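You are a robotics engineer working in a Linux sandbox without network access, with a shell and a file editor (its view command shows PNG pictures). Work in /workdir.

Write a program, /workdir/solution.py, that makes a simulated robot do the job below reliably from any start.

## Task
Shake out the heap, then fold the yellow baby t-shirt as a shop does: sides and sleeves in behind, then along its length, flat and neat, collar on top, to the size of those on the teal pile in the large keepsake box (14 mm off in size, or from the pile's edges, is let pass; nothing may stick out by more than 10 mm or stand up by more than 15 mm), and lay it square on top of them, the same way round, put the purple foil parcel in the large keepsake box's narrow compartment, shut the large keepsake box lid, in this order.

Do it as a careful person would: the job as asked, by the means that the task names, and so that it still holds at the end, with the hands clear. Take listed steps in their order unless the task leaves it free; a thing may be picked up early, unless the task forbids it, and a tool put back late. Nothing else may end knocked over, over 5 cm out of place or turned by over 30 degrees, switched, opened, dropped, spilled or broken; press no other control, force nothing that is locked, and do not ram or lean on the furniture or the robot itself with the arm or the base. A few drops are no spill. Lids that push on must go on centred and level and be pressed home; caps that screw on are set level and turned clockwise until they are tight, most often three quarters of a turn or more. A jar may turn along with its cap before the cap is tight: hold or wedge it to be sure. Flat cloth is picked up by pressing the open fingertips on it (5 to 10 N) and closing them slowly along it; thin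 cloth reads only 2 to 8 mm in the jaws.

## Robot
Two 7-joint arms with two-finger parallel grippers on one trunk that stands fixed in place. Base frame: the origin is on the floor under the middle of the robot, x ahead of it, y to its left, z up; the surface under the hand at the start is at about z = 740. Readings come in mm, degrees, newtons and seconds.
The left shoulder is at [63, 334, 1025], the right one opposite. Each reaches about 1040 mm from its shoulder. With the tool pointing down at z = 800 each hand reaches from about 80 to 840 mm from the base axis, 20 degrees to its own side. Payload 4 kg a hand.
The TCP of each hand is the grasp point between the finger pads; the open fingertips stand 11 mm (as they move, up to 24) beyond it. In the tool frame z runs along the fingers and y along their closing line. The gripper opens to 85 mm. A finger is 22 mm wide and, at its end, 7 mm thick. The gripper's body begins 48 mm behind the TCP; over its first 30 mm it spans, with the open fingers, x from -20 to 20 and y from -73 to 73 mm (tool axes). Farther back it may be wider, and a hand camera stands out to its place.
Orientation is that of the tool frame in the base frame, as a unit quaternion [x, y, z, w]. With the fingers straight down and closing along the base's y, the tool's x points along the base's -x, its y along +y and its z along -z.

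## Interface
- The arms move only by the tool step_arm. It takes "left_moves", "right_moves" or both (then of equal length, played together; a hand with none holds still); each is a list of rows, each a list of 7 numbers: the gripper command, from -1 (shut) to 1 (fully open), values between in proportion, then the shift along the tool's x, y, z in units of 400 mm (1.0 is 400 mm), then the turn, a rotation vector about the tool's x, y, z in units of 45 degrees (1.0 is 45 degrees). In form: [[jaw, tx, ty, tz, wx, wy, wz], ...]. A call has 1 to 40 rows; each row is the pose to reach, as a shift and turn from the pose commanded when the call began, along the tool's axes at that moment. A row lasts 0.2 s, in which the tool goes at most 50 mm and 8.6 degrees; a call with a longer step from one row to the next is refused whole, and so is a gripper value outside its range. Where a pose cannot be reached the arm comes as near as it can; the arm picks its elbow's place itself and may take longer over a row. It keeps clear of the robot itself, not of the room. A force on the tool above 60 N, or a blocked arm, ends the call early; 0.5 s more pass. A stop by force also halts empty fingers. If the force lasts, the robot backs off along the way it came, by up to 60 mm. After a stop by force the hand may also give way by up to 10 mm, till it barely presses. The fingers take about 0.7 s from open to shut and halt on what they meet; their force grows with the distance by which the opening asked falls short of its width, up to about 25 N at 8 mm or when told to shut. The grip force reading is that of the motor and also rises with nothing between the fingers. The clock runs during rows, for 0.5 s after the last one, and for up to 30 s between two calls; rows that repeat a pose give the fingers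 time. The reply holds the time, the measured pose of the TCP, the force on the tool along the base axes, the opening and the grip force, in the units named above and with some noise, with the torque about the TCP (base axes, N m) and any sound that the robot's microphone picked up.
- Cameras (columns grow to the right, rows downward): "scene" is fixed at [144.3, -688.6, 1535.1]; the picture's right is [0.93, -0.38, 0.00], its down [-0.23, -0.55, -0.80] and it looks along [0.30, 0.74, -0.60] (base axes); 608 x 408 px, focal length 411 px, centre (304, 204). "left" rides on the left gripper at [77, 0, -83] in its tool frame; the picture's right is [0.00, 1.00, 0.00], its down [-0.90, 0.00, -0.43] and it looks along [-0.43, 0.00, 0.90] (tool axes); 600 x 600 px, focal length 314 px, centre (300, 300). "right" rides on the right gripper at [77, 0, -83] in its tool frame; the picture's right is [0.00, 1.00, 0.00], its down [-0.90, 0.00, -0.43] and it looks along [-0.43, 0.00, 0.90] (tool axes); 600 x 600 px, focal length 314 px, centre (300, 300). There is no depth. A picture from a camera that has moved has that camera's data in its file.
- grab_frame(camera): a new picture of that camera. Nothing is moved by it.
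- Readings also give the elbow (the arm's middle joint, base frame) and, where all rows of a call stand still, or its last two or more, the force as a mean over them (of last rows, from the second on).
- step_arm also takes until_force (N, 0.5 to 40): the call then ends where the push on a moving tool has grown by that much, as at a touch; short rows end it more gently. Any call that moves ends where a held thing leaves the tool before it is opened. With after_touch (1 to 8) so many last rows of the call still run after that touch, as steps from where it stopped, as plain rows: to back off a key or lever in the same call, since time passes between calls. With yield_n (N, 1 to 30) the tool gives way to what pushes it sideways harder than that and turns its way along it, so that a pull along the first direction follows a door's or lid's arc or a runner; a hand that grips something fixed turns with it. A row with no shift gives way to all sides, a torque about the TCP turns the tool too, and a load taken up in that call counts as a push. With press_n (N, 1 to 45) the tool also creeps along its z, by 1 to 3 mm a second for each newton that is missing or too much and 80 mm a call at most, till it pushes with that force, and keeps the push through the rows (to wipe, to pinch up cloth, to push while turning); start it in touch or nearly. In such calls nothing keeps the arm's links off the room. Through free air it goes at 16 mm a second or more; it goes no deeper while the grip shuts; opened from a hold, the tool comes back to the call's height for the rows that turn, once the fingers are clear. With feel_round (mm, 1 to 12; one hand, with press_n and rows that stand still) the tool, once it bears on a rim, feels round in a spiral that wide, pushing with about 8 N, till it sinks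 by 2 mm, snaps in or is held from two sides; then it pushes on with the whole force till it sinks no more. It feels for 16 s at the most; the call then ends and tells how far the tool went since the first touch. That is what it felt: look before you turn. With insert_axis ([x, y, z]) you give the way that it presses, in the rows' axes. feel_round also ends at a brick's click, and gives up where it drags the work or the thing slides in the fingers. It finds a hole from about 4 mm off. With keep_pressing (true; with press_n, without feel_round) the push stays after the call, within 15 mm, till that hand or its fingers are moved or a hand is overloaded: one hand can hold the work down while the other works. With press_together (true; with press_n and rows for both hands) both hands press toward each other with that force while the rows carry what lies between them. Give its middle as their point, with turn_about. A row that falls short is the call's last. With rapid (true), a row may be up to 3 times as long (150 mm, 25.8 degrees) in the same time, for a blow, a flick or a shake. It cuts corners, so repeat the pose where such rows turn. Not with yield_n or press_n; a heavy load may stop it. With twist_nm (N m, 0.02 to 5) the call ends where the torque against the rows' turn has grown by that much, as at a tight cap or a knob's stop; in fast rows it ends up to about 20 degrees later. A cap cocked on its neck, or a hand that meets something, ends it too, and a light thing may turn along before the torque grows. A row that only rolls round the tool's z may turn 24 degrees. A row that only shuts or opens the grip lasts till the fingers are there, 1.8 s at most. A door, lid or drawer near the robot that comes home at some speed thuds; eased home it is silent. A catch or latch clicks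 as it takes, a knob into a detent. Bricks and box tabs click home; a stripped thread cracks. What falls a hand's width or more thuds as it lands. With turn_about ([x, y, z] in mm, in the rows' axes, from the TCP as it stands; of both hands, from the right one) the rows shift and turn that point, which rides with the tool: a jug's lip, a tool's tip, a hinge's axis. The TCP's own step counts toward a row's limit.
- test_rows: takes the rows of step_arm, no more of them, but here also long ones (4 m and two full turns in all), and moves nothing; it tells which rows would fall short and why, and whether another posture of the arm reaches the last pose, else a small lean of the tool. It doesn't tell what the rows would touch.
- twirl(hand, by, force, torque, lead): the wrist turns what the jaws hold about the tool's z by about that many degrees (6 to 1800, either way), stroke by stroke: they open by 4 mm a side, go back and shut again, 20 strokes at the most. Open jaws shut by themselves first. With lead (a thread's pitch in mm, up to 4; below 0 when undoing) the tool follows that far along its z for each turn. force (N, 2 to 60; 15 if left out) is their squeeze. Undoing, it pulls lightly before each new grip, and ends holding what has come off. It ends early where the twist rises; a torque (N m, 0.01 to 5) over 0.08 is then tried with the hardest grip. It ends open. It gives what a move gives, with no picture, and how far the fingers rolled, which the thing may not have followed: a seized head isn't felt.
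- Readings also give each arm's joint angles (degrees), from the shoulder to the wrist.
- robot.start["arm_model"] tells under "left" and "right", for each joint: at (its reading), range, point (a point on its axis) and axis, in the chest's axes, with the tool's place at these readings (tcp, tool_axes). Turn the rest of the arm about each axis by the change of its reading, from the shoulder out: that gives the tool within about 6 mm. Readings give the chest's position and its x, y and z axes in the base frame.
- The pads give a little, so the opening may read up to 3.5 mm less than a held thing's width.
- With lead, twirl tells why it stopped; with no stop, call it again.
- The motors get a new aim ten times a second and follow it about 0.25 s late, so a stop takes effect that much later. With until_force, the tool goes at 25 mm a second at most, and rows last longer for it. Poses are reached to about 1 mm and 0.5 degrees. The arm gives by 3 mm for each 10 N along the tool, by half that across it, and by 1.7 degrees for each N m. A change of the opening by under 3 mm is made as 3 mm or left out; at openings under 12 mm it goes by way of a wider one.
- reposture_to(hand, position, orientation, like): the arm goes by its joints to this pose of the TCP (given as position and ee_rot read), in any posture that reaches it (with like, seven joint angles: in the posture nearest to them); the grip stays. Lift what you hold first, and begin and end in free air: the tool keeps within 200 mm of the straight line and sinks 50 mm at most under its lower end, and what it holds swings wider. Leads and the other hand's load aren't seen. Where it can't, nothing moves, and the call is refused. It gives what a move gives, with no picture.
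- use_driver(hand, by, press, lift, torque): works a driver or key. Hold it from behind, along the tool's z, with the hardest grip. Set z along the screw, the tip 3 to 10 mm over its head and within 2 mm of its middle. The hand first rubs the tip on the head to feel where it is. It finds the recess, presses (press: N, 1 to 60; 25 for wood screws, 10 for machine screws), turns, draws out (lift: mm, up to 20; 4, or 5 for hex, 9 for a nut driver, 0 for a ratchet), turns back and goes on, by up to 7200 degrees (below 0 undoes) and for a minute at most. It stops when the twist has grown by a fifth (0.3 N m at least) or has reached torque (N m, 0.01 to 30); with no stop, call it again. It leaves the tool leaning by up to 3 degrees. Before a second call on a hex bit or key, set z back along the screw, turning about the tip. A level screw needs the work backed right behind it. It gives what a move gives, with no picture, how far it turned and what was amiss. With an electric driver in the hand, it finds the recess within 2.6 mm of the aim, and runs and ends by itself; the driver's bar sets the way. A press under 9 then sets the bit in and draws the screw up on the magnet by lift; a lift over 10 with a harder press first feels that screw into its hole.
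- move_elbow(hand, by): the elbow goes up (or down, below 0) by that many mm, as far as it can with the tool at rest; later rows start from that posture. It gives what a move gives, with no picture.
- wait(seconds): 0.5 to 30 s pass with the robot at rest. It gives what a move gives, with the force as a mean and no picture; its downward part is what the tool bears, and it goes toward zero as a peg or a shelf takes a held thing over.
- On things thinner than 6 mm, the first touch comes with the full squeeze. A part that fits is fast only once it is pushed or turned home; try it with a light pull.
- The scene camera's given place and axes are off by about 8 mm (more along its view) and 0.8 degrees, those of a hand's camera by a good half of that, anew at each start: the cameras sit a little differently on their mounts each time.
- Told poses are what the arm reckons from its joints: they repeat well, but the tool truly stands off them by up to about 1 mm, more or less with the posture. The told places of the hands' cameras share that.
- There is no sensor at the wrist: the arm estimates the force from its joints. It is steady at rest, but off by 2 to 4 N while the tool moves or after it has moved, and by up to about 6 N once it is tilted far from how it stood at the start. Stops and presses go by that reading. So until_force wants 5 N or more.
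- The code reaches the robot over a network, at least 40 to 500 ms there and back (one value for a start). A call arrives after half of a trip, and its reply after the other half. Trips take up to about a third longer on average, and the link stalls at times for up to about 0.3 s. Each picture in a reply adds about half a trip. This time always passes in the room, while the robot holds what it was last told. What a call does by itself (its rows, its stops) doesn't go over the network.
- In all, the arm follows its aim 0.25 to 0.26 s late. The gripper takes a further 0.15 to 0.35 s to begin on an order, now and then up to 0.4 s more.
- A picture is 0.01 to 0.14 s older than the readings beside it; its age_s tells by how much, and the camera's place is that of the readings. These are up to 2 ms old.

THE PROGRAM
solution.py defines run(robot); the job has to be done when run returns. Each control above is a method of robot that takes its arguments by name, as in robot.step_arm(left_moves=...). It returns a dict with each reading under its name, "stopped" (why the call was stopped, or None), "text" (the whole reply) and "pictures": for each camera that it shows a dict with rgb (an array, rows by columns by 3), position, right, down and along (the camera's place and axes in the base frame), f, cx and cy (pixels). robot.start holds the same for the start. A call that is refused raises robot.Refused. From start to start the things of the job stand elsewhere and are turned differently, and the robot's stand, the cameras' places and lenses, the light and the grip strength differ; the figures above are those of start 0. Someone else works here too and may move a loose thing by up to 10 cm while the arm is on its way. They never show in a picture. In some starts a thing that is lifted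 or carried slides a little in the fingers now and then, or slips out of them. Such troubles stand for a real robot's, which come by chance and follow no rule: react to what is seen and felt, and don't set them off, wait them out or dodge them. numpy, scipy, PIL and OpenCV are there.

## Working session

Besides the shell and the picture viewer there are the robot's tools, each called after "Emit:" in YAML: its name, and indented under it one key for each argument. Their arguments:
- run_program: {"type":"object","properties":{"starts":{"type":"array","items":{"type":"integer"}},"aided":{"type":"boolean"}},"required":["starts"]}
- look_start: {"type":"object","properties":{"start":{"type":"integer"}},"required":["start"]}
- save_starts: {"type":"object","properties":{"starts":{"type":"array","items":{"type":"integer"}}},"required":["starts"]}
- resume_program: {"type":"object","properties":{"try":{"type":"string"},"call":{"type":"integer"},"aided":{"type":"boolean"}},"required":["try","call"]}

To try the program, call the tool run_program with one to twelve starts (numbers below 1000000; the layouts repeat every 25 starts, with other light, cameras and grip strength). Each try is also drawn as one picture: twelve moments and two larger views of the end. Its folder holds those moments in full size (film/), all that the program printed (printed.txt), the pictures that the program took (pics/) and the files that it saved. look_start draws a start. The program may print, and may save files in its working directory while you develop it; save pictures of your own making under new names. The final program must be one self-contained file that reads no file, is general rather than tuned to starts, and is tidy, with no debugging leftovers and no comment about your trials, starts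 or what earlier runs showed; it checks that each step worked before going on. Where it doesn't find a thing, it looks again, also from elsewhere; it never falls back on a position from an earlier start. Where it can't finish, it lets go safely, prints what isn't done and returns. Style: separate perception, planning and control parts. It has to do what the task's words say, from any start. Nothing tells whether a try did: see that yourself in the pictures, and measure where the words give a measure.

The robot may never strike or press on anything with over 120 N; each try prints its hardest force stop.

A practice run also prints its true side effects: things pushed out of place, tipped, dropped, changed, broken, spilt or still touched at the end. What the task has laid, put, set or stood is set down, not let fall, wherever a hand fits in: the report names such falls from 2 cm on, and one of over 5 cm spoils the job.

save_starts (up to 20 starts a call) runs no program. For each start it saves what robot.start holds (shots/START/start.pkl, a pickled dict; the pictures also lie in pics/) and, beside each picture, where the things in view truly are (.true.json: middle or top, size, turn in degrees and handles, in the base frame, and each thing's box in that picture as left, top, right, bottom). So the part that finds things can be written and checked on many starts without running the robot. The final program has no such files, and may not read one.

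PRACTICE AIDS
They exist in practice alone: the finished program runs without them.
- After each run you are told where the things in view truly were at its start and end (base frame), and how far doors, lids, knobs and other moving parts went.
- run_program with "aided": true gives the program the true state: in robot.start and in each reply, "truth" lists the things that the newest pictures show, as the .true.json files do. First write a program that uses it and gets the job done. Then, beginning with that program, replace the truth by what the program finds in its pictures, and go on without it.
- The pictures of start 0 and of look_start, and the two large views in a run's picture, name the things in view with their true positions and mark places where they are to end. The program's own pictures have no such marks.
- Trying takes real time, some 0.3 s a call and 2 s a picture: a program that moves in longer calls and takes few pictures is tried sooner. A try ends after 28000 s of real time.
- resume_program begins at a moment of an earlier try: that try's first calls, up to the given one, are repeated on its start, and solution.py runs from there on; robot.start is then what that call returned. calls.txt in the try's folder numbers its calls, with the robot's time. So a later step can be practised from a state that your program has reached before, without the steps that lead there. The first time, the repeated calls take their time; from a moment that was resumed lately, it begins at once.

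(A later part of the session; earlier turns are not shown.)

```bash
cd /workdir; cat src/p2_plan*
```

```text
# ======================================================================================
# Planning
#
# A hand's pose is [x, y, z, roll, lean_x, lean_y]: the tip of the shut fingers, the compass
# angle of the camera's side (the jaws close across it), and the lean of the fingers from
# straight down, as a level vector in degrees.
# ======================================================================================

TIP = 24.                                   # from the TCP to the tip of the shut fingers
CAMERA = np.array([77., 0., -83. - TIP])    # from that tip, in the tool's axes
WIDE_OPEN = 85.
FINGER_WIDTH = 22.
FINGER_THICKNESS = 7.
HOVER = 60.                                 # height from which a hand comes straight down
PARCEL_BITE = 18.
LID_JAWS = 44.
SHOULDER_BITE = 54.                         # how much of the collar's end is taken into the jaws
LAYERS = 6.5                                # thickness of hem and shoulder, pressed together
# (u, height, lean) from the pile's middle: the folded end trails over the box's rim, so that it is laid taut
ONTO_PILE = ((-160., 205., -4.), (-165., 148., -10.), (-115., 128., -2.), (-52., 108., 10.),
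             (0., 70., 20.), (29., 34., 25.), (37., 17., 25.))
OFF_PILE = ((14., 56., 4.), (-60., 185., 0.))     # to where the cameras see the folded end, and on over the rim


def pose(point, roll, lean=0., toward=None):
    return np.r_[point, roll, lean * heading(roll if toward is None else toward)[:2]]


def shifted(hand_pose, by):
    return hand_pose + np.r_[by, 0., 0., 0.]


def withdrawn(hand_pose, distance):
    return shifted(hand_pose, -distance * tool_axes(hand_pose)[:, 2])


def turned(hand_pose, points, by, tilt=np.zeros(3)):
    """A pose taken to other points, turned about the vertical and leant on by a level vector."""
    lean = length(hand_pose[4:]) * heading(bearing(hand_pose[4:]) + by) + tilt
    return np.concatenate([points, np.r_[hand_pose[3] + by, lean[:2]] + 0. * points], -1)


def transposed(poses, source, target):
    """Poses that are to the target frame as these are to the source frame."""
    return np.array([turned(at, target.at(*source.local(at[:3])), wrap(target.yaw - source.yaw)) for at in poses])


def pose_of(tip, axes, roll_near=0.):
    """The poses of a tool with these axes, their roll counted from near a given one."""
    camera, fingers = axes[..., 0], axes[..., 2]
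    lean = np.degrees(np.arccos(np.clip(-fingers[..., 2:], -1., 1.))) * heading(bearing(fingers))[..., :2]
    unrolled = tool_axes(np.concatenate([tip, 0. * lean[..., :1], lean], -1))
    roll = np.degrees(np.arctan2(-np.sum(camera * unrolled[..., 1], -1), np.sum(camera * unrolled[..., 0], -1)))
    return np.concatenate([tip, roll_near + wrap(roll[..., None] - roll_near), lean], -1)


def tool_axes(poses):
    """The tool's x, y and z as the columns of a matrix, for each pose."""
    flat = np.reshape(poses, (-1, 6))
    tilt = Rotation.from_rotvec(np.c_[flat[:, 5], -flat[:, 4], np.zeros(len(flat))], degrees=True)
    x = heading(flat[:, 3])
    upright = np.stack([x, np.cross(x, UP), np.broadcast_to(-UP, x.shape)], -1)
    return (tilt.as_matrix() @ upright).reshape(np.shape(poses)[:-1] + (3, 3))


def finger_reach(opening):
    """How far the fingertips stand beyond the TCP."""
    return TIP - 13. * (opening / WIDE_OPEN) ** 2.6


def pressing(goal, opening, depth):
    """The pose at which the lowest corner of the fingertips is that far below the goal's tip."""
    corner = FINGER_WIDTH / 2 * np.sin(np.radians(length(goal[4:])))
    return shifted(goal, tool_axes(goal)[:, 2] * (TIP - finger_reach(opening)) + (corner - depth) * UP)


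def straddling(upright, leant, opening, height):
    """The pose whose far finger stays on the layers at `upright`, while the near one is that high over the table.

    The hand leans toward `leant` as far as the step between the two fingers needs it.
    """
    turn = leant - upright
    tilt = np.degrees(np.arcsin(min(LAYERS / (opening + FINGER_THICKNESS), 1.)))
    tilted = upright + turn * min(tilt / length(turn[4:]), 1.)
    across, closing, fingers = tool_axes(tilted).T
    closing = closing * np.sign(closing[:2] @ turn[4:])
    far = fingers * (finger_reach(opening) - TIP) + closing * opening / 2
    lowest = far[2] - closing[2] * (opening + FINGER_THICKNESS) - FINGER_WIDTH / 2 * abs(across[2])
    return shifted(tilted, np.r_[-far[:2], height - lowest])


def row_count(a, b, pace=45., turn=8.4):
    """How many rows it takes from one pose to another."""
    lean = length(b[4:] - a[4:])
    return int(np.ceil(max(1., (length(b[:3] - a[:3]) + .42 * lean) / pace, (abs(b[3] - a[3]) + lean) / turn)))


def fit_batched(residuals, count, step, bound, rounds=30, tolerance=.004):
    """Least squares from zero, for residuals that take many trial vectors at once."""
    def slopes(x):
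        values = residuals(x + np.vstack([np.zeros(count), step * np.eye(count)]))
        return (values[1:] - values[0]).T / step

    return least_squares(lambda x: residuals(x[None])[0], np.zeros(count), slopes, bounds=(-bound, bound),
                         x_scale=bound / 2.5, max_nfev=rounds, ftol=tolerance)


class Arm:
    """One arm with its elbow up: where its links lie and how near its limits are."""

    def __init__(self, start, hand):
        model = start['arm_model'][hand]
        joints = np.array(model['point'], float)
        self.hand = hand
        self.shoulder = np.array(start['chest position']) + joints[1] @ np.array(start['chest axes'])
        self.upper, self.fore = length(joints[3] - joints[1]), length(joints[5] - joints[3])
        self.hand_length = length(np.array(model['tcp']) - joints[5]) + TIP

    def links(self, poses, axes):
        wrist = poses[..., :3] - self.hand_length * axes[..., 2]
        span = length(wrist - self.shoulder)[..., None]
        along = (wrist - self.shoulder) / span
        out = np.minimum((self.upper ** 2 - self.fore ** 2 + span ** 2) / (2 * span), self.upper)
        rise = np.sqrt(np.maximum(self.upper ** 2 - out ** 2, 0.))
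        return self.shoulder + out * along + rise * unit(UP - along * along[..., 2:]), wrist

    @staticmethod
    def wrist_angles(forearm, axes):
        """How far the wrist is bent, and the tool rolled."""
        hinge = np.cross(forearm, axes[..., 2])
        return np.degrees([np.arccos(np.clip(np.sum(forearm * axes[..., 2], -1), -1., 1.)),
                           np.arctan2(np.sum(hinge * axes[..., 0], -1), -np.sum(hinge * axes[..., 1], -1))])

    def margin(self, elbow, wrist, axes):
        """The distance from the nearest limit of reach or joint, or from a straight wrist, in mm or their like."""
        span, forearm = length(wrist - self.shoulder), unit(wrist - elbow)
        bend, twist = self.wrist_angles(forearm, axes)
        below = np.cross(unit(np.cross(UP, wrist - self.shoulder)), forearm)
        droop = np.degrees(np.arctan2(np.sum(axes[..., 2] * below, -1), np.sum(axes[..., 2] * forearm, -1)))
        return np.min([self.upper + self.fore - 8. - span, span - 260., length(wrist[..., :2]) - 230.,
                       length(wrist - self.shoulder * (1., -1., 1.)) - 190., 3. * (117. - bend),
                       2. * (172. - abs(twist)) + 4. * np.maximum(25. - bend, 0.) ** 2,
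                       np.maximum(14. + .8 * droop, 11.)], 0)

    def spheres(self, poses, axes, elbow, wrist, opening):
        """Centres and radii of spheres that hold fingers (the first four), hand and arm."""
        w = opening / 2
        paired = [(0., w + 2., -13., 9.), (0., w + 6., -33., 11.), (0., w + 15., -56., 16.),
                  (0., .6 * w + 24., -88., 22.), (52., 24., -205., 24.)]
        hand = np.array([(x, s * y, z, r) for x, y, z, r in paired for s in (1, -1)] +
                        [(*CAMERA, 26.), (0., 0., -125., 42.)] + [(0., 0., z, 46.) for z in (-175., -228., -280.)])
        arm = [wrist + f * (elbow - wrist) for f in (0., .2, .4, .7, 1.)] + [(elbow + self.shoulder) / 2]
        centres = poses[..., None, :3] + hand[:, :3] @ np.swapaxes(axes, -1, -2)
        return np.concatenate([centres, np.stack(arm, -2)], -2), np.r_[hand[:, 3], np.full(len(arm), 47.)]

    def facing(self, hand_pose):
        """The compass angle from the shoulder to the wrist."""
        return bearing(self.links(hand_pose, tool_axes(hand_pose))[1] - self.shoulder)

    def unwound(self, hand_pose):
        """The same pose, with its roll counted from the middle of the last joint's range."""
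        facing, unwound = self.facing(hand_pose), np.array(hand_pose)
        unwound[..., 3] = facing + wrap(unwound[..., 3] - facing)
        return unwound

    def elbow_up_joints(self, hand_pose):
        axes, facing = tool_axes(hand_pose), self.facing(hand_pose)
        elbow, wrist = self.links(hand_pose, axes)
        upper, forearm, normal = unit(elbow - self.shoulder), unit(wrist - elbow), heading(facing + 90.)
        tilts = np.degrees(np.arctan2([upper @ heading(facing), forearm @ heading(facing)], [upper[2], forearm[2]]))
        swivel = np.degrees(np.arctan2(axes[:, 2] @ normal, axes[:, 2] @ np.cross(normal, forearm)))
        (bend, twist), side = self.wrist_angles(forearm, axes), SIDE[self.hand]
        return [-side * facing, tilts[0], 0., wrap(tilts[1] - tilts[0]), side * swivel, bend, -side * twist]


class Room:
    """What the arms must keep clear of: the table and some blocks."""

    def __init__(self, table, box=None, parcel=None, hollow=False, lid=True):
        self.table, self.blocks = table, []
        if box is not None and hollow:
            a, b, t = *BOX_HALF, BOX_WALL / 2
            for s in (1, -1):
                self.add(box, (s * (a - t), 0.), (t, b), BOX_HEIGHT)
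                self.add(box, (0., s * (b - t)), (a, t), BOX_HEIGHT)
            self.add(box, (0., DIVIDER_OFFSET), (a, 2.), DIVIDER_HEIGHT)
        elif box is not None:
            self.add(box, (0., 0.), BOX_HALF, BOX_HEIGHT + (0. if lid else LID_THICKNESS))
        if box is not None and lid:
            middle = lid_point(box, LID_LENGTH / 2 + 4., 0., above=30.)
            axes = unit(np.array([lid_point(box, 1., 0.), lid_point(box, 0., 1.), lid_point(box, 0., 0., above=1.)])
                        - lid_point(box, 0., 0.))
            self.blocks.append((middle, axes, np.array([LID_LENGTH / 2 + 6., BOX_HALF[1], 30.])))
        if parcel is not None:
            self.add(parcel, (0., 0.), PARCEL_SIZE[:2] / 2, PARCEL_SIZE[2])

    def add(self, frame, middle, half, height):
        self.blocks.append((frame.at(*middle, height / 2), frame.axes, np.r_[half, height / 2]))

    def distance(self, points):
        nearest = np.full(points.shape[:-1], 500.)
        for middle, axes, half in self.blocks:
            out = abs((points - middle) @ axes.T) - half
            nearest = np.minimum(nearest, length(np.maximum(out, 0.)) + np.minimum(out.max(-1), 0.))
        return nearest

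    def clearance(self, centres, radii):
        over_table = (centres[..., 4:, 2] - radii[4:]).min(-1) - self.table + 10.
        return np.minimum((self.distance(centres) - radii).min(-1), over_table)


class Planner:
    """Chooses hand poses and paths that are within reach and clear of the room and each other."""
    WANTED = 22.
    HOPELESS = 75.

    def __init__(self, start, room):
        self.arms = {hand: Arm(start, hand) for hand in HANDS}
        self.room = room

    def body(self, hand, poses, opening):
        """An arm's leeway from its limits and from the room, and its spheres."""
        arm, axes = self.arms[hand], tool_axes(poses)
        elbow, wrist = arm.links(poses, axes)
        centres, radii = arm.spheres(poses, axes, elbow, wrist, opening)
        return arm.margin(elbow, wrist, axes), self.room.clearance(centres, radii), (centres, radii)

    @staticmethod
    def gap(one, other):
        (a, ra), (b, rb) = one, other
        squares = (a * a).sum(-1)[..., :, None] + (b * b).sum(-1)[..., None, :] - 2 * a @ np.swapaxes(b, -1, -2)
        return (np.sqrt(np.maximum(squares, 0.)) - ra[:, None] - rb).min((-1, -2))

    def trouble(self, leeway):
        return (np.maximum(self.WANTED - leeway, 0.) / 7.) ** 2 + (np.maximum(6. - leeway, 0.) / 1.5) ** 2

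    def choose(self, options, opening):
        """The cheapest option for each hand.

        options: hand -> (poses, costs), where each option is a run of poses that must all be
        feasible.  Returns hand -> run, and the cost.
        """
        best = {}
        for hand, (runs, costs) in options.items():
            reach, clear, (centres, radii) = self.body(hand, runs, opening)
            costs = costs + (self.trouble(reach) + self.trouble(clear)).max(1)
            keep = np.argsort(costs)[:60]
            best[hand] = runs[keep], costs[keep], centres[keep], radii
        if len(best) == 1:
            (hand, (runs, costs, _, _)), = best.items()
            return {hand: runs[0]}, costs[0]
        (left, left_costs, a, ra), (right, right_costs, b, rb) = best['left'], best['right']
        total = left_costs[:, None] + right_costs + self.trouble(self.gap((a[:, None], ra), (b[None], rb))).max(-1)
        i, j = np.unravel_index(total.argmin(), total.shape)
        return {'left': left[i], 'right': right[j]}, total[i, j]

    def decide(self, alternatives, opening):
        """The runs of the cheapest of several sets of options, if they can be reached at all."""
        runs, cost = min((self.choose(options, opening) for options in alternatives), key=lambda choice: choice[1])
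        if cost > self.HOPELESS:
            raise Setback('the cloth lies out of reach')
        return runs

    def either_hand(self, points, rolls, opening, favourite='left', **freedom):
        """The hand that is better placed for a run of points, and its poses there."""
        options = {hand: self.grip_options(hand, points, rolls, **freedom) for hand in HANDS}
        (hand, run), = self.decide([{hand: (runs, costs + (hand != favourite))}
                                    for hand, (runs, costs) in options.items()], opening).items()
        return hand, run

    def grip_options(self, hand, points, rolls, play=90., lean_most=50., stiffness=24.):
        """Poses over the points, near one of the rolls, leaning only about the jaws' closing line."""
        offs = [s * off for off in (10., 20., 30., 45., 60., 75., 90.) if off <= play for s in (1, -1)]
        rank, off, lean = np.array(list(product(range(len(rolls)), [0.] + offs, np.arange(-lean_most, lean_most + 1., 5.)))).T
        roll = np.array(rolls)[rank.astype(int)] + off
        runs = np.zeros((len(roll), len(points), 6))
        runs[..., :3], runs[..., 4:] = points, (lean[:, None] * heading(roll))[:, None, :2]
        runs[..., 3] = roll[:, None]
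        runs[..., 3] = self.arms[hand].unwound(runs[:, 0])[:, 3:4]
        return runs, .3 * rank + (off / stiffness) ** 2 + (lean / 22.) ** 2

    def pair_options(self, frame, places):
        """Grips for both hands side by side, at (u, half their distance), closing along u."""
        return {hand: self.grip_options(hand, [frame.at(u, SIDE[hand] * v) for u, v in places],
                                        [frame.yaw - SIDE[hand] * 90., frame.yaw + SIDE[hand] * 90.])
                for hand in HANDS}

    def edge_grips(self, ends, turn, onward):
        """Grips for both hands that close across an edge, and leave the wrists room to turn it on the way to a point."""
        across, options = bearing(ends[0] - ends[1]), {}
        for hand, end in zip(HANDS, ends):
            runs, costs = self.grip_options(hand, [end], [across + 180. * (hand == 'left'), across + 180. * (hand == 'right')])
            wound = abs(runs[:, 0, 3] + turn - bearing(onward - self.arms[hand].shoulder))
            options[hand] = runs, costs + (np.maximum(wound - 145., 0.) / 6.) ** 2
        return self.decide([options], 38.)

    def abreast(self, frame, half, steps, held):
        """Ways for both hands along the frame through (u, height), as they are held or leant aside for room."""
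        u, height = np.array(steps).T
        tilts = np.array([0., 10., 20., 30., -10.])
        options = {hand: (np.array([turned(held[hand], frame.at(u, side * half, height), 0., side * tilt * frame.axes[1])
                                    for tilt in tilts]), (tilts / 8.) ** 2) for hand, side in SIDE.items()}
        return self.choose(options, 0.)[0]

    def parking(self, hand, beside, busy):
        """Where an idle hand is out of the view of a point and clear of the other hand's poses."""
        ys = np.arange(np.clip(SIDE[hand] * beside[1] + 360., 230., 650.), 760., 50.)
        poses = np.array([pose((400., SIDE[hand] * y, self.room.table + 420.), SIDE[hand] * 20., 8., 0.) for y in ys])
        gaps = self.gap(self.body(hand, poses[:, None], WIDE_OPEN)[2], self.body(OTHER[hand], np.array(busy), WIDE_OPEN)[2])
        return self.arms[hand].unwound(poses[np.minimum(gaps.min(1), 90.).argmax()])

    def viewpoint(self, hand, target, distance, sight=-UP, roll=None):
        """A pose whose camera sees the target from that far off, as nearly along `sight` as may be."""
        grid = np.array(list(product(np.arange(-90., 91., 15.), *[np.arange(-40., 41., 8.)] * 2)))
        poses = np.c_[np.zeros((len(grid), 3)), grid]
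        poses[:, 3] += bearing(target - self.arms[hand].shoulder) if roll is None else roll
        axes = tool_axes(poses)
        rays = axes @ np.array([-np.sin(np.radians(8.)), 0., np.cos(np.radians(8.))])
        poses[:, :3] = target - distance * rays - axes @ CAMERA
        off = np.degrees(np.arccos(np.clip(rays @ unit(sight), -1., 1.)))
        costs = (off / 8.) ** 2 + (grid[:, 0] / (70. if roll is None else 20.)) ** 2
        return self.arms[hand].unwound(self.choose({hand: (poses[:, None], costs)}, WIDE_OPEN)[0][hand][0])

    def ease(self, ways, slack, openings, lowest=-np.inf):
        """Bend both hands' ways, each entry by about its slack at the most, till they run free.

        ways, slack: arrays (hand, waypoint, 6).  Returns the new ways and by how much they still
        fall short of being free.
        """
        steps = [max(row_count(way[k], way[k + 1], 40., 10.) for way in ways) + 1 for k in range(ways.shape[1] - 1)]
        marks = np.concatenate([k + np.arange(n) / n for k, n in enumerate(steps)] + [[len(steps)]])
        blend = np.maximum(1. - abs(marks[:, None] - np.arange(ways.shape[1])), 0.)
        free = slack > 0

        def bent(x):
            trial = np.repeat(ways[None], len(x), 0)
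            trial[:, free] += x * slack[free]
            return trial

        def leeways(x):
            poses = blend @ bent(x)
            bodies = [self.body(hand, poses[:, i], openings[hand]) for i, hand in enumerate(HANDS)]
            return np.stack([*bodies[0][:2], *bodies[1][:2], self.gap(bodies[0][2], bodies[1][2]),
                             poses[..., 2].min(1) - lowest + self.WANTED], -1)

        def residuals(x):
            short = np.maximum(self.WANTED - leeways(x), 0.).reshape(len(x), -1)
            return np.c_[x, short / 6.]

        x = np.zeros(free.sum())
        leeway = leeways(x[None])[0]
        ends = leeway[0] if free[:, -1].any() else np.minimum(leeway[0], np.maximum(leeway[-1], 0.))
        if len(x) and np.any(leeway < self.WANTED - 5.):
            x = fit_batched(residuals, len(x), .02, 2.5, 14, .02).x
            leeway = leeways(x[None])[0]
        return bent(x[None])[0], (np.minimum(ends - 1., 10.) - leeway).max()

    def route(self, now, goals, openings):
        """Free ways for empty hands from where they are to their goals."""
        a = np.array([now[hand] for hand in HANDS])
        b = np.array([goals.get(hand, now[hand]) for hand in HANDS])
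        moves = np.array([[hand in goals] for hand in HANDS])
        lowest = min(self.room.table + 50., a[:, 2].min(), b[:, 2].min())
        best = self.ease(np.stack([a, b], 1), np.zeros((2, 2, 6)), openings, lowest)
        for lift, back in ((50., 0.), (170., 60.), (330., 0.), (200., 200.), (330., 200.)):
            if best[1] <= 0.:
                break
            vias = np.stack([a + f * (b - a) for f in (.1, .5, .9)], 1)
            vias[..., 2] = np.maximum(vias[..., 2], self.room.table + 60. + lift)
            vias[..., 0] = np.minimum(vias[..., 0], np.maximum(vias[..., 0] - back, 300.))
            vias = np.where(moves[..., None], vias, a[:, None])
            slack = np.zeros((2, 5, 6))
            slack[:, 1:4] = moves[..., None] * np.array([70., 70., 70., 25., 18., 18.])
            trial = self.ease(np.concatenate([a[:, None], vias, b[:, None]], 1), slack, openings, lowest)
            best = min(best, trial, key=lambda t: t[1])
        return best


def plan_lane(table, near, box, parcel, start):
    """The place to fold at: a frame on the table's near edge, between box and parcel."""
    planner = Planner(start, Room(table, box, parcel))
    u = np.arange(50., 411., 20.)[:, None]
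    v = np.interp(u, (50., 130., 300., 330., 410.), (110., 205., 195., 140., 135.)) * np.linspace(-1., 1., 11)

    def room_cost(lane):
        spare = planner.room.distance(lane.at(u, v, 20.)).min()
        return (max(60. - spare, 0.) / 12.) ** 2 + (lane.yaw / 8.) ** 2

    def reach_cost(lane):
        return sum(weight * planner.choose(planner.pair_options(lane, [place]), 40.)[1]
                   for place, weight in (((392., 62.), .5), ((395., 112.), .3), ((295., 185.), .2)))

    lanes = [Frame(np.array([near, box.at(0., BOX_HALF[1])[1] + y, table]), yaw)
             for y, yaw in product(np.arange(170., 351., 20.), (-8., 0., 8., 16.))]
    return min(sorted(lanes, key=room_cost)[:12], key=lambda lane: room_cost(lane) + reach_cost(lane))


def plan_side_views(planner, grip, drop):
    """Three level poses of the left hand, side by side, that face a hanging shirt that far below its grip."""
    rows = [np.array([pose(Frame(grip, yaw).at(-235., v, -drop), yaw, 90.) for v in (105., 5., -95.)])
            for yaw in (-90., -100., -80., -110.)]
    return max(rows, key=lambda row: min(np.min(planner.body('left', row, WIDE_OPEN)[:2]), 11.))


def flip_arc(start, end, drop, lean):
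    """The way of a pinched edge that is turned over from one pose to another, ending leant onward."""
    span, back = length((end - start)[:2]), unit((start - end)[:2])
    end = end + np.r_[0., 0., drop, 0., (lean - end[4:] @ back) * back]
    return [shifted(start + f * (end - start), rise * span * UP)
            for f, rise in ((.08, .2), (.3, .38), (.55, .41), (.85, .22), (1., 0.))]


def plan_last_fold(planner, strip, pile, hem_u, half):
    """Each hand's poses from the hem, over the shoulder (upright at 2, leant at 3) and aloft, onto the pile and off it.

    Best are upright jaws that close along the shirt.  At the hem, at the shoulder, before the box
    and on the pile they are turned and leant sideways as far as reach and room require.
    """
    u, height, forward = np.array(ONTO_PILE + OFF_PILE).T
    stage = np.r_[0., .4, 1., 1., 1., 1., 1.33, 1.67, np.interp(u, (u[0], u.max()), (2., 3.))]
    blend = np.maximum(1. - abs(stage[:, None] - np.arange(4)), 0.)
    yaws = strip.yaw + wrap(pile.yaw - strip.yaw) * blend[:, 2:].sum(1)
    forward = np.r_[0., 0., 0., 20., np.full(4, 7.), forward]
    onward_blend = np.c_[np.arange(len(stage)) == 3, blend[:, 2:]]
    points = {}
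    for hand, side in SIDE.items():
        folding = strip.at([hem_u[hand], .7 * hem_u[hand], *(SHOULDER_BITE + np.array([0., 0., 110., 110.]))],
                           side * half, [0., 110., 0., 0., 160., 280.])
        laying = pile.at(u, side * half, height)
        points[hand] = np.vstack([folding, np.linspace(folding[-1], laying[0], 4)[1:-1], laying])

    def poses(x, hand, quarter):
        skew, sideways, onward = x[:, :4] @ blend.T, x[:, 4:8] @ blend.T, x[:, 8:] @ onward_blend.T
        roll = yaws + skew + quarter
        lean = sideways[..., None] * heading(roll) + (forward + onward)[..., None] * heading(yaws + skew)
        return np.concatenate([points[hand] + 0. * lean, roll[..., None], lean[..., :2]], -1)

    def residuals(x, quarters):
        parts, spheres = [], []
        for hand, quarter, own in zip(HANDS, quarters, np.hsplit(x, 2)):
            run = poses(own, hand, quarter)
            reach, clear, body = planner.body(hand, run, 34.)
            smoothing = planner.body(hand, shifted(run[:, -3], 35. * pile.axes[0]), 34.)[0]
            spheres.append(body)
            parts += [own / [22., 8., 25., 12., 30., 9., 40., 20., 5., 14., 12.], np.diff(own[:, :4]) / [20., 18., 18.],
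                      np.diff(own[:, 4:8]) / [30., 16., 16.], np.sqrt(planner.trouble(np.c_[reach, smoothing, clear]) / 2.)]
        return np.hstack([*parts, np.sqrt(planner.trouble(planner.gap(*spheres)) / 4.)])

    fits = [(fit_batched(lambda x: residuals(x, quarters), 22, .3, 60.), quarters) for quarters in product((-90., 90.), repeat=2)]
    fit, quarters = min(fits, key=lambda f: f[0].cost)
    if 2 * fit.cost > planner.HOPELESS:
        raise Setback('the hem lies out of reach')
    runs = {hand: poses(own[None], hand, quarter)[0] for hand, quarter, own in zip(HANDS, quarters, fit.x.reshape(2, -1))}
    return {hand: run + (planner.arms[hand].unwound(run[0]) - run[0]) for hand, run in runs.items()}


def plan_transfer(planner, hand, source, target):
    """Poses of a hand that grips the parcel across its width at two places, and their cost."""
    runs, costs = [], []
    for first, second, lean in product((0., 180.), (0., 180.), np.arange(-40., 41., 5.)):
        tip = PARCEL_SIZE[2] - PARCEL_BITE + 7. * abs(np.sin(np.radians(lean)))
        runs.append([planner.arms[hand].unwound(pose(frame.at(0., 0., tip + above), frame.yaw + flip, lean))
                     for frame, flip, above in ((source, first, HOVER), (target, second, HOVER))])
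        costs.append((lean / 18.) ** 2 + abs(runs[-1][1][3] - runs[-1][0][3]) / 180.)
    chosen, cost = planner.choose({hand: (np.array(runs), np.array(costs))}, 50.)
    return shifted(chosen[hand], -HOVER * UP), cost


def plan_lid(planner, box):
    """A hand and its way round the lid's arc, with its jaws loosely round a free corner."""
    angles, progress = np.linspace(LID_OPEN, 5.6, 12), np.linspace(0., 1., 12)[:, None]
    hinge = lid_point(box, 0., 0.)
    out, above = lid_point(box, 1., 0., angles) - hinge, lid_point(box, 0., 0., angles, 1.) - hinge
    runs, costs = [], []
    for side, camera, first, last, skew in product((1, -1), (1, -1), (10., 35., 60., 85.), (5., 25., 45., 65.), (0., 15., 30.)):
        slant, tilt = np.radians(first + progress * (last - first)), np.radians(skew) * (1. - progress)
        inward = -np.cos(slant) * side * box.axes[1] - np.sin(slant) * out
        fingers = np.cos(tilt) * inward + np.sin(tilt) * above
        closing = camera * (np.cos(tilt) * above - np.sin(tilt) * inward)
        tips = lid_point(box, LID_LENGTH - 18., side * (BOX_HALF[1] - 18.), angles, LID_THICKNESS / 2 + 9. * np.tan(tilt[:, 0]))
        run = pose_of(tips, np.stack([np.cross(closing, fingers), closing, fingers], -1))
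        run[:, 3] = np.unwrap(run[:, 3], period=360.)
        runs.append([withdrawn(run[0], 75.), *run, withdrawn(run[-1], 55.)])
        costs.append(abs(last - first) / 60. + (skew / 20.) ** 2)
    plans = [planner.choose({hand: (np.array(runs), np.array(costs))}, LID_JAWS) for hand in HANDS]
    (hand, run), = min(plans, key=lambda plan: plan[1])[0].items()
    return hand, run + (planner.arms[hand].unwound(run[0]) - run[0])
```

```bash
cd /workdir; cat src/p3_move*
```

```text
# ======================================================================================
# Control
# ======================================================================================

def jaws_ahead(rows):
    """Rows of (pose, opening) with each opening asked for a row early, since the jaws lag the arm."""
    return [(at, opening) for (at, _), (_, opening) in zip(rows, rows[1:] + rows[-1:])]


class Hands:
    """Drives the arms along poses and keeps track of what they were last told."""

    def __init__(self, robot, planner):
        self.robot, self.planner, self.reading = robot, planner, robot.start
        self.pose = {hand: self.measured(hand) for hand in HANDS}
        self.opening = {hand: min(self.width(hand), WIDE_OPEN) for hand in HANDS}
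        self.mount = {hand: np.zeros(6) for hand in HANDS}

    def width(self, hand):
        return self.reading[hand + '_gripper_width']

    def holds_cloth(self, hand):
        return self.width(hand) > .9

    def holds_parcel(self, hand):
        return self.width(hand) > self.opening[hand] + 1.2

    def measured(self, hand):
        axes = Rotation.from_quat(self.reading[hand + '_ee_rot']).as_matrix()
        tip = np.array(self.reading[hand + '_position']) + TIP * axes[:, 2]
        facing = self.planner.arms[hand].facing(pose_of(tip, axes))
        return pose_of(tip, axes, facing - SIDE[hand] * self.reading[hand + '_joint angles'][6])

    def look(self, hand):
        return Picture(self.robot.grab_frame(camera=hand)['pictures'][hand], self.mount[hand])

    def play(self, tracks, **options):
        """Run rows of (pose, opening); returns whether a wanted touch ended them."""
        count = max(map(len, tracks.values()))
        tracks = {hand: rows + rows[-1:] * (count - len(rows)) for hand, rows in tracks.items()}
        for first in range(0, count, 40):
            batch = {hand: rows[first:first + 40] for hand, rows in tracks.items()}
            moves = {hand + '_moves': [self.row(hand, *row) for row in rows] for hand, rows in batch.items()}
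            try:
                self.reading = self.robot.step_arm(**moves, **options)
            except self.robot.Refused as refusal:
                raise Setback(f'a move was refused: {refusal}') from refusal
            for hand, rows in batch.items():
                self.pose[hand], self.opening[hand] = rows[-1]
            astray = max(length(self.measured(hand)[:3] - self.pose[hand][:3]) for hand in batch) > 15.
            if self.reading['stopped'] or astray:
                self.pose.update({hand: self.measured(hand) for hand in batch})
                if 'until_force' in options and self.reading['stopped']:
                    return True
                raise Setback(f"a move ended early: {self.reading['stopped'] or 'out of reach'}")
        return False

    def row(self, hand, goal, opening):
        here, there = tool_axes(self.pose[hand]), tool_axes(goal)
        shift = (goal[:3] - TIP * there[:, 2] - self.pose[hand][:3] + TIP * here[:, 2]) @ here
        turn = Rotation.from_matrix(here.T @ there).as_rotvec(degrees=True)
        return np.r_[np.clip(2 * opening / WIDE_OPEN - 1., -1., 1.), shift / 400., turn / 45.].tolist()

    def paced(self, tracks, pace=48.):
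        """Rows of (pose, opening), with more put in where a step is too long; the hands pass the given ones together."""
        tracks = {hand: [(self.pose[hand], None), *rows] for hand, rows in tracks.items()}
        paced = {hand: [] for hand in tracks}
        for k in range(min(map(len, tracks.values())) - 1):
            count = max(row_count(rows[k][0], rows[k + 1][0], pace) for rows in tracks.values())
            for hand, rows in tracks.items():
                (a, _), (b, opening) = rows[k:k + 2]
                paced[hand] += [(a + (b - a) * (i + 1) / count, opening) for i in range(count)]
        return paced

    def tracks(self, ways, pace=45., opening=None):
        return self.paced({hand: [(at, self.opening[hand] if opening is None else opening) for at in way]
                           for hand, way in ways.items()}, pace)

    def follow(self, ways, pace=45., opening=None, **options):
        return self.play(self.tracks(ways, pace, opening), **options)

    def eased(self, ways, slack):
        """Waypoints bent by their slack as far as reach and clearance need it, and what they still lack."""
        count = len(next(iter(ways.values())))
        given = np.array([[self.pose[hand], *ways.get(hand, [self.pose[hand]] * count)] for hand in HANDS])
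        slacks = np.zeros_like(given)
        slacks[[hand in ways for hand in HANDS], 1:] = slack
        eased, short = self.planner.ease(given, slacks, self.opening)
        return {hand: eased[i, 1:] for i, hand in enumerate(HANDS) if hand in ways}, short

    def carry(self, ways, slack=(0., 0., 0., 0., 14., 14.), pace=40.):
        self.mend_postures()
        ways, short = self.eased(ways, slack)
        if short > 16.:
            raise Setback('there is no free way for the hands')
        self.follow(ways, pace)

    def travel(self, goals, opening=None):
        """Go to the goals by a free way."""
        goals = {hand: self.planner.arms[hand].unwound(goal) for hand, goal in goals.items()}
        widths = {hand: self.opening[hand] if opening is None or hand not in goals else opening for hand in HANDS}
        ways, short = self.planner.route(self.pose, goals, widths)
        if short > 12.:
            raise Setback('there is no free way for the hands')
        self.mend_postures()
        tracks = self.tracks({hand: ways[i, 1:] for i, hand in enumerate(HANDS) if hand in goals}, 48., opening)
        for hand, rows in tracks.items():
            rows[:len(rows) // 3] = [(at, min(width, self.opening[hand])) for at, width in rows[:len(rows) // 3]]
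        self.play(tracks)
        self.mend_postures()

    def mend_postures(self):
        """Bring an arm whose elbow or wrist has wandered back to the posture that is planned with."""
        room = self.planner.room
        for hand, here in list(self.pose.items()):
            joints = self.reading[hand + '_joint angles']
            off = self.planner.arms[hand].links(here, tool_axes(here))[0] - self.reading[hand + '_elbow']
            wound_up = joints[1] < -30. or abs(joints[2]) > 75. or joints[5] < -35.
            in_free_air = self.opening[hand] > 0 and here[2] > room.table + 330. and room.distance(here[:3]) > 150.
            with suppress(self.robot.Refused, Setback):
                if wound_up and in_free_air:
                    self.reposture(hand, here)
                elif length(off) > 70. and length(here[4:]) < 70. and not wound_up:
                    self.reading = self.robot.move_elbow(hand=hand, by=float(np.clip(off[2] + 6., -400., 400.)))

    def reposture(self, hand, goal):
        arm = self.planner.arms[hand]
        goal = arm.unwound(goal)
        axes = tool_axes(goal)
        try:
            self.reading = self.robot.reposture_to(
                hand=hand, position=(goal[:3] - TIP * axes[:, 2]).tolist(),
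                orientation=Rotation.from_matrix(axes).as_quat().tolist(),
                like=[float(q) for q in arm.elbow_up_joints(goal)])
        except self.robot.Refused as refusal:
            raise Setback(f'a change of posture was refused: {refusal}') from refusal
        self.pose[hand] = self.measured(hand) if self.reading['stopped'] else goal

    def set_jaws(self, hands, opening):
        self.play({hand: [(self.pose[hand], opening)] for hand in hands})

    def wait(self, seconds):
        self.reading = self.robot.wait(seconds=seconds)

    def touch_down(self, hand, depth, force=6.):
        """Lower a hand till it touches something; returns its tip's height, or None."""
        touched = self.follow({hand: [shifted(self.pose[hand], -depth * UP)]}, 3., until_force=force)
        return self.measured(hand)[2] if touched else None

    def pinch(self, goals, opening=40., press=3.5):
        """From just above the goals, press the open fingertips on the cloth, shut them along it and ease off."""
        tracks = self.tracks({hand: [pressing(goal, opening, press - 26.)] for hand, goal in goals.items()}, 40., opening)
        for hand, goal in goals.items():
            tracks[hand] += [(pressing(goal, opening, press - above), opening) for above in (14., 7., 3., 0., 0.)]
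            tracks[hand] += [(pressing(goal, width, press), width) for width in (.68 * opening, 14., 0.)]
            tracks[hand] += [(pressing(goal, 0., -above), 0.) for above in (0., 3., 4., 4.)]
        self.play(tracks)
        return all(self.holds_cloth(hand) for hand in goals)

    def scoop(self, uprights, leants, opening, press=3.):
        """Let the held edge lie and pin it with the far fingers, while the near ones push up what reaches out below it."""
        closing = [*((width, -press) for width in np.arange(opening, 11., -4.)), (0., -press), (0., -press),
                   *((0., height) for height in (0., 2., 4., 5., 5.))]
        tracks = {}
        for hand, upright in uprights.items():
            here, leant = self.pose[hand], leants[hand]
            spread = [straddling(upright, leant, opening, height) for height in (22., 22., 22., 12., 5., 1., -press, -press)]
            tracks[hand] = [(here, 0.), (here, 18.), (shifted(here + .25 * (spread[0] - here), 8. * UP), 18.)]
            tracks[hand] += [(at, opening) for at in spread]
            tracks[hand] += jaws_ahead([(straddling(upright, leant, max(width, 6.), height), width) for width, height in closing])
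        self.play(self.paced(tracks))

    def shake(self, hands, direction):
        """Flap what the hands hold."""
        swing = [-100., 0., -100., 0., -100., 0., -50., -50.]
        self.play({hand: [(shifted(self.pose[hand], d * direction), 0.) for d in swing] for hand in hands}, rapid=True)

    def release(self, hands, opening, onward=np.zeros(3), rise=60.):
        """Open the jaws and draw them along the cloth, which rolls its edge out, then lift them off."""
        way = [.35 * onward, .7 * onward, onward, 1.1 * onward + .15 * rise * UP, 1.1 * onward + rise * UP]
        self.opening.update(dict.fromkeys(hands, opening))
        ways, _ = self.eased({hand: [shifted(self.pose[hand], by) for by in way] for hand in hands}, (0., 0., 0., 0., 5., 5.))
        self.follow({hand: [self.pose[hand], *ways[hand]] for hand in hands})

    def unpinch(self, onward):
        """Open both hands' jaws away from their near fingers, which keep the cloth down and then smooth it out."""
        strokes = [*((width, 0., 0.) for width in np.arange(14., 55., 8.)), (54., 5., 2.), (54., 10., 4.),
                   (48., 16., 5.), (42., 22., 5.), (36., 28., 5.), (30., 34., 5.), (27., 38., 5.), (24., 41., 5.),
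                   (24., 41., 14.), (24., 41., 30.), (24., 35., 60.), (24., 25., 90.)]
        tracks = {}
        for hand, here in self.pose.items():
            _, closing, fingers = tool_axes(here).T
            closing = closing * np.sign(closing @ onward)
            tracks[hand] = [(here, 14.)] + jaws_ahead(
                [(shifted(here, closing * (width - 14.) / 2 + fingers * (TIP - finger_reach(width)) + ahead * onward + above * UP), width)
                 for width, ahead, above in strokes])
        self.play(tracks)
```

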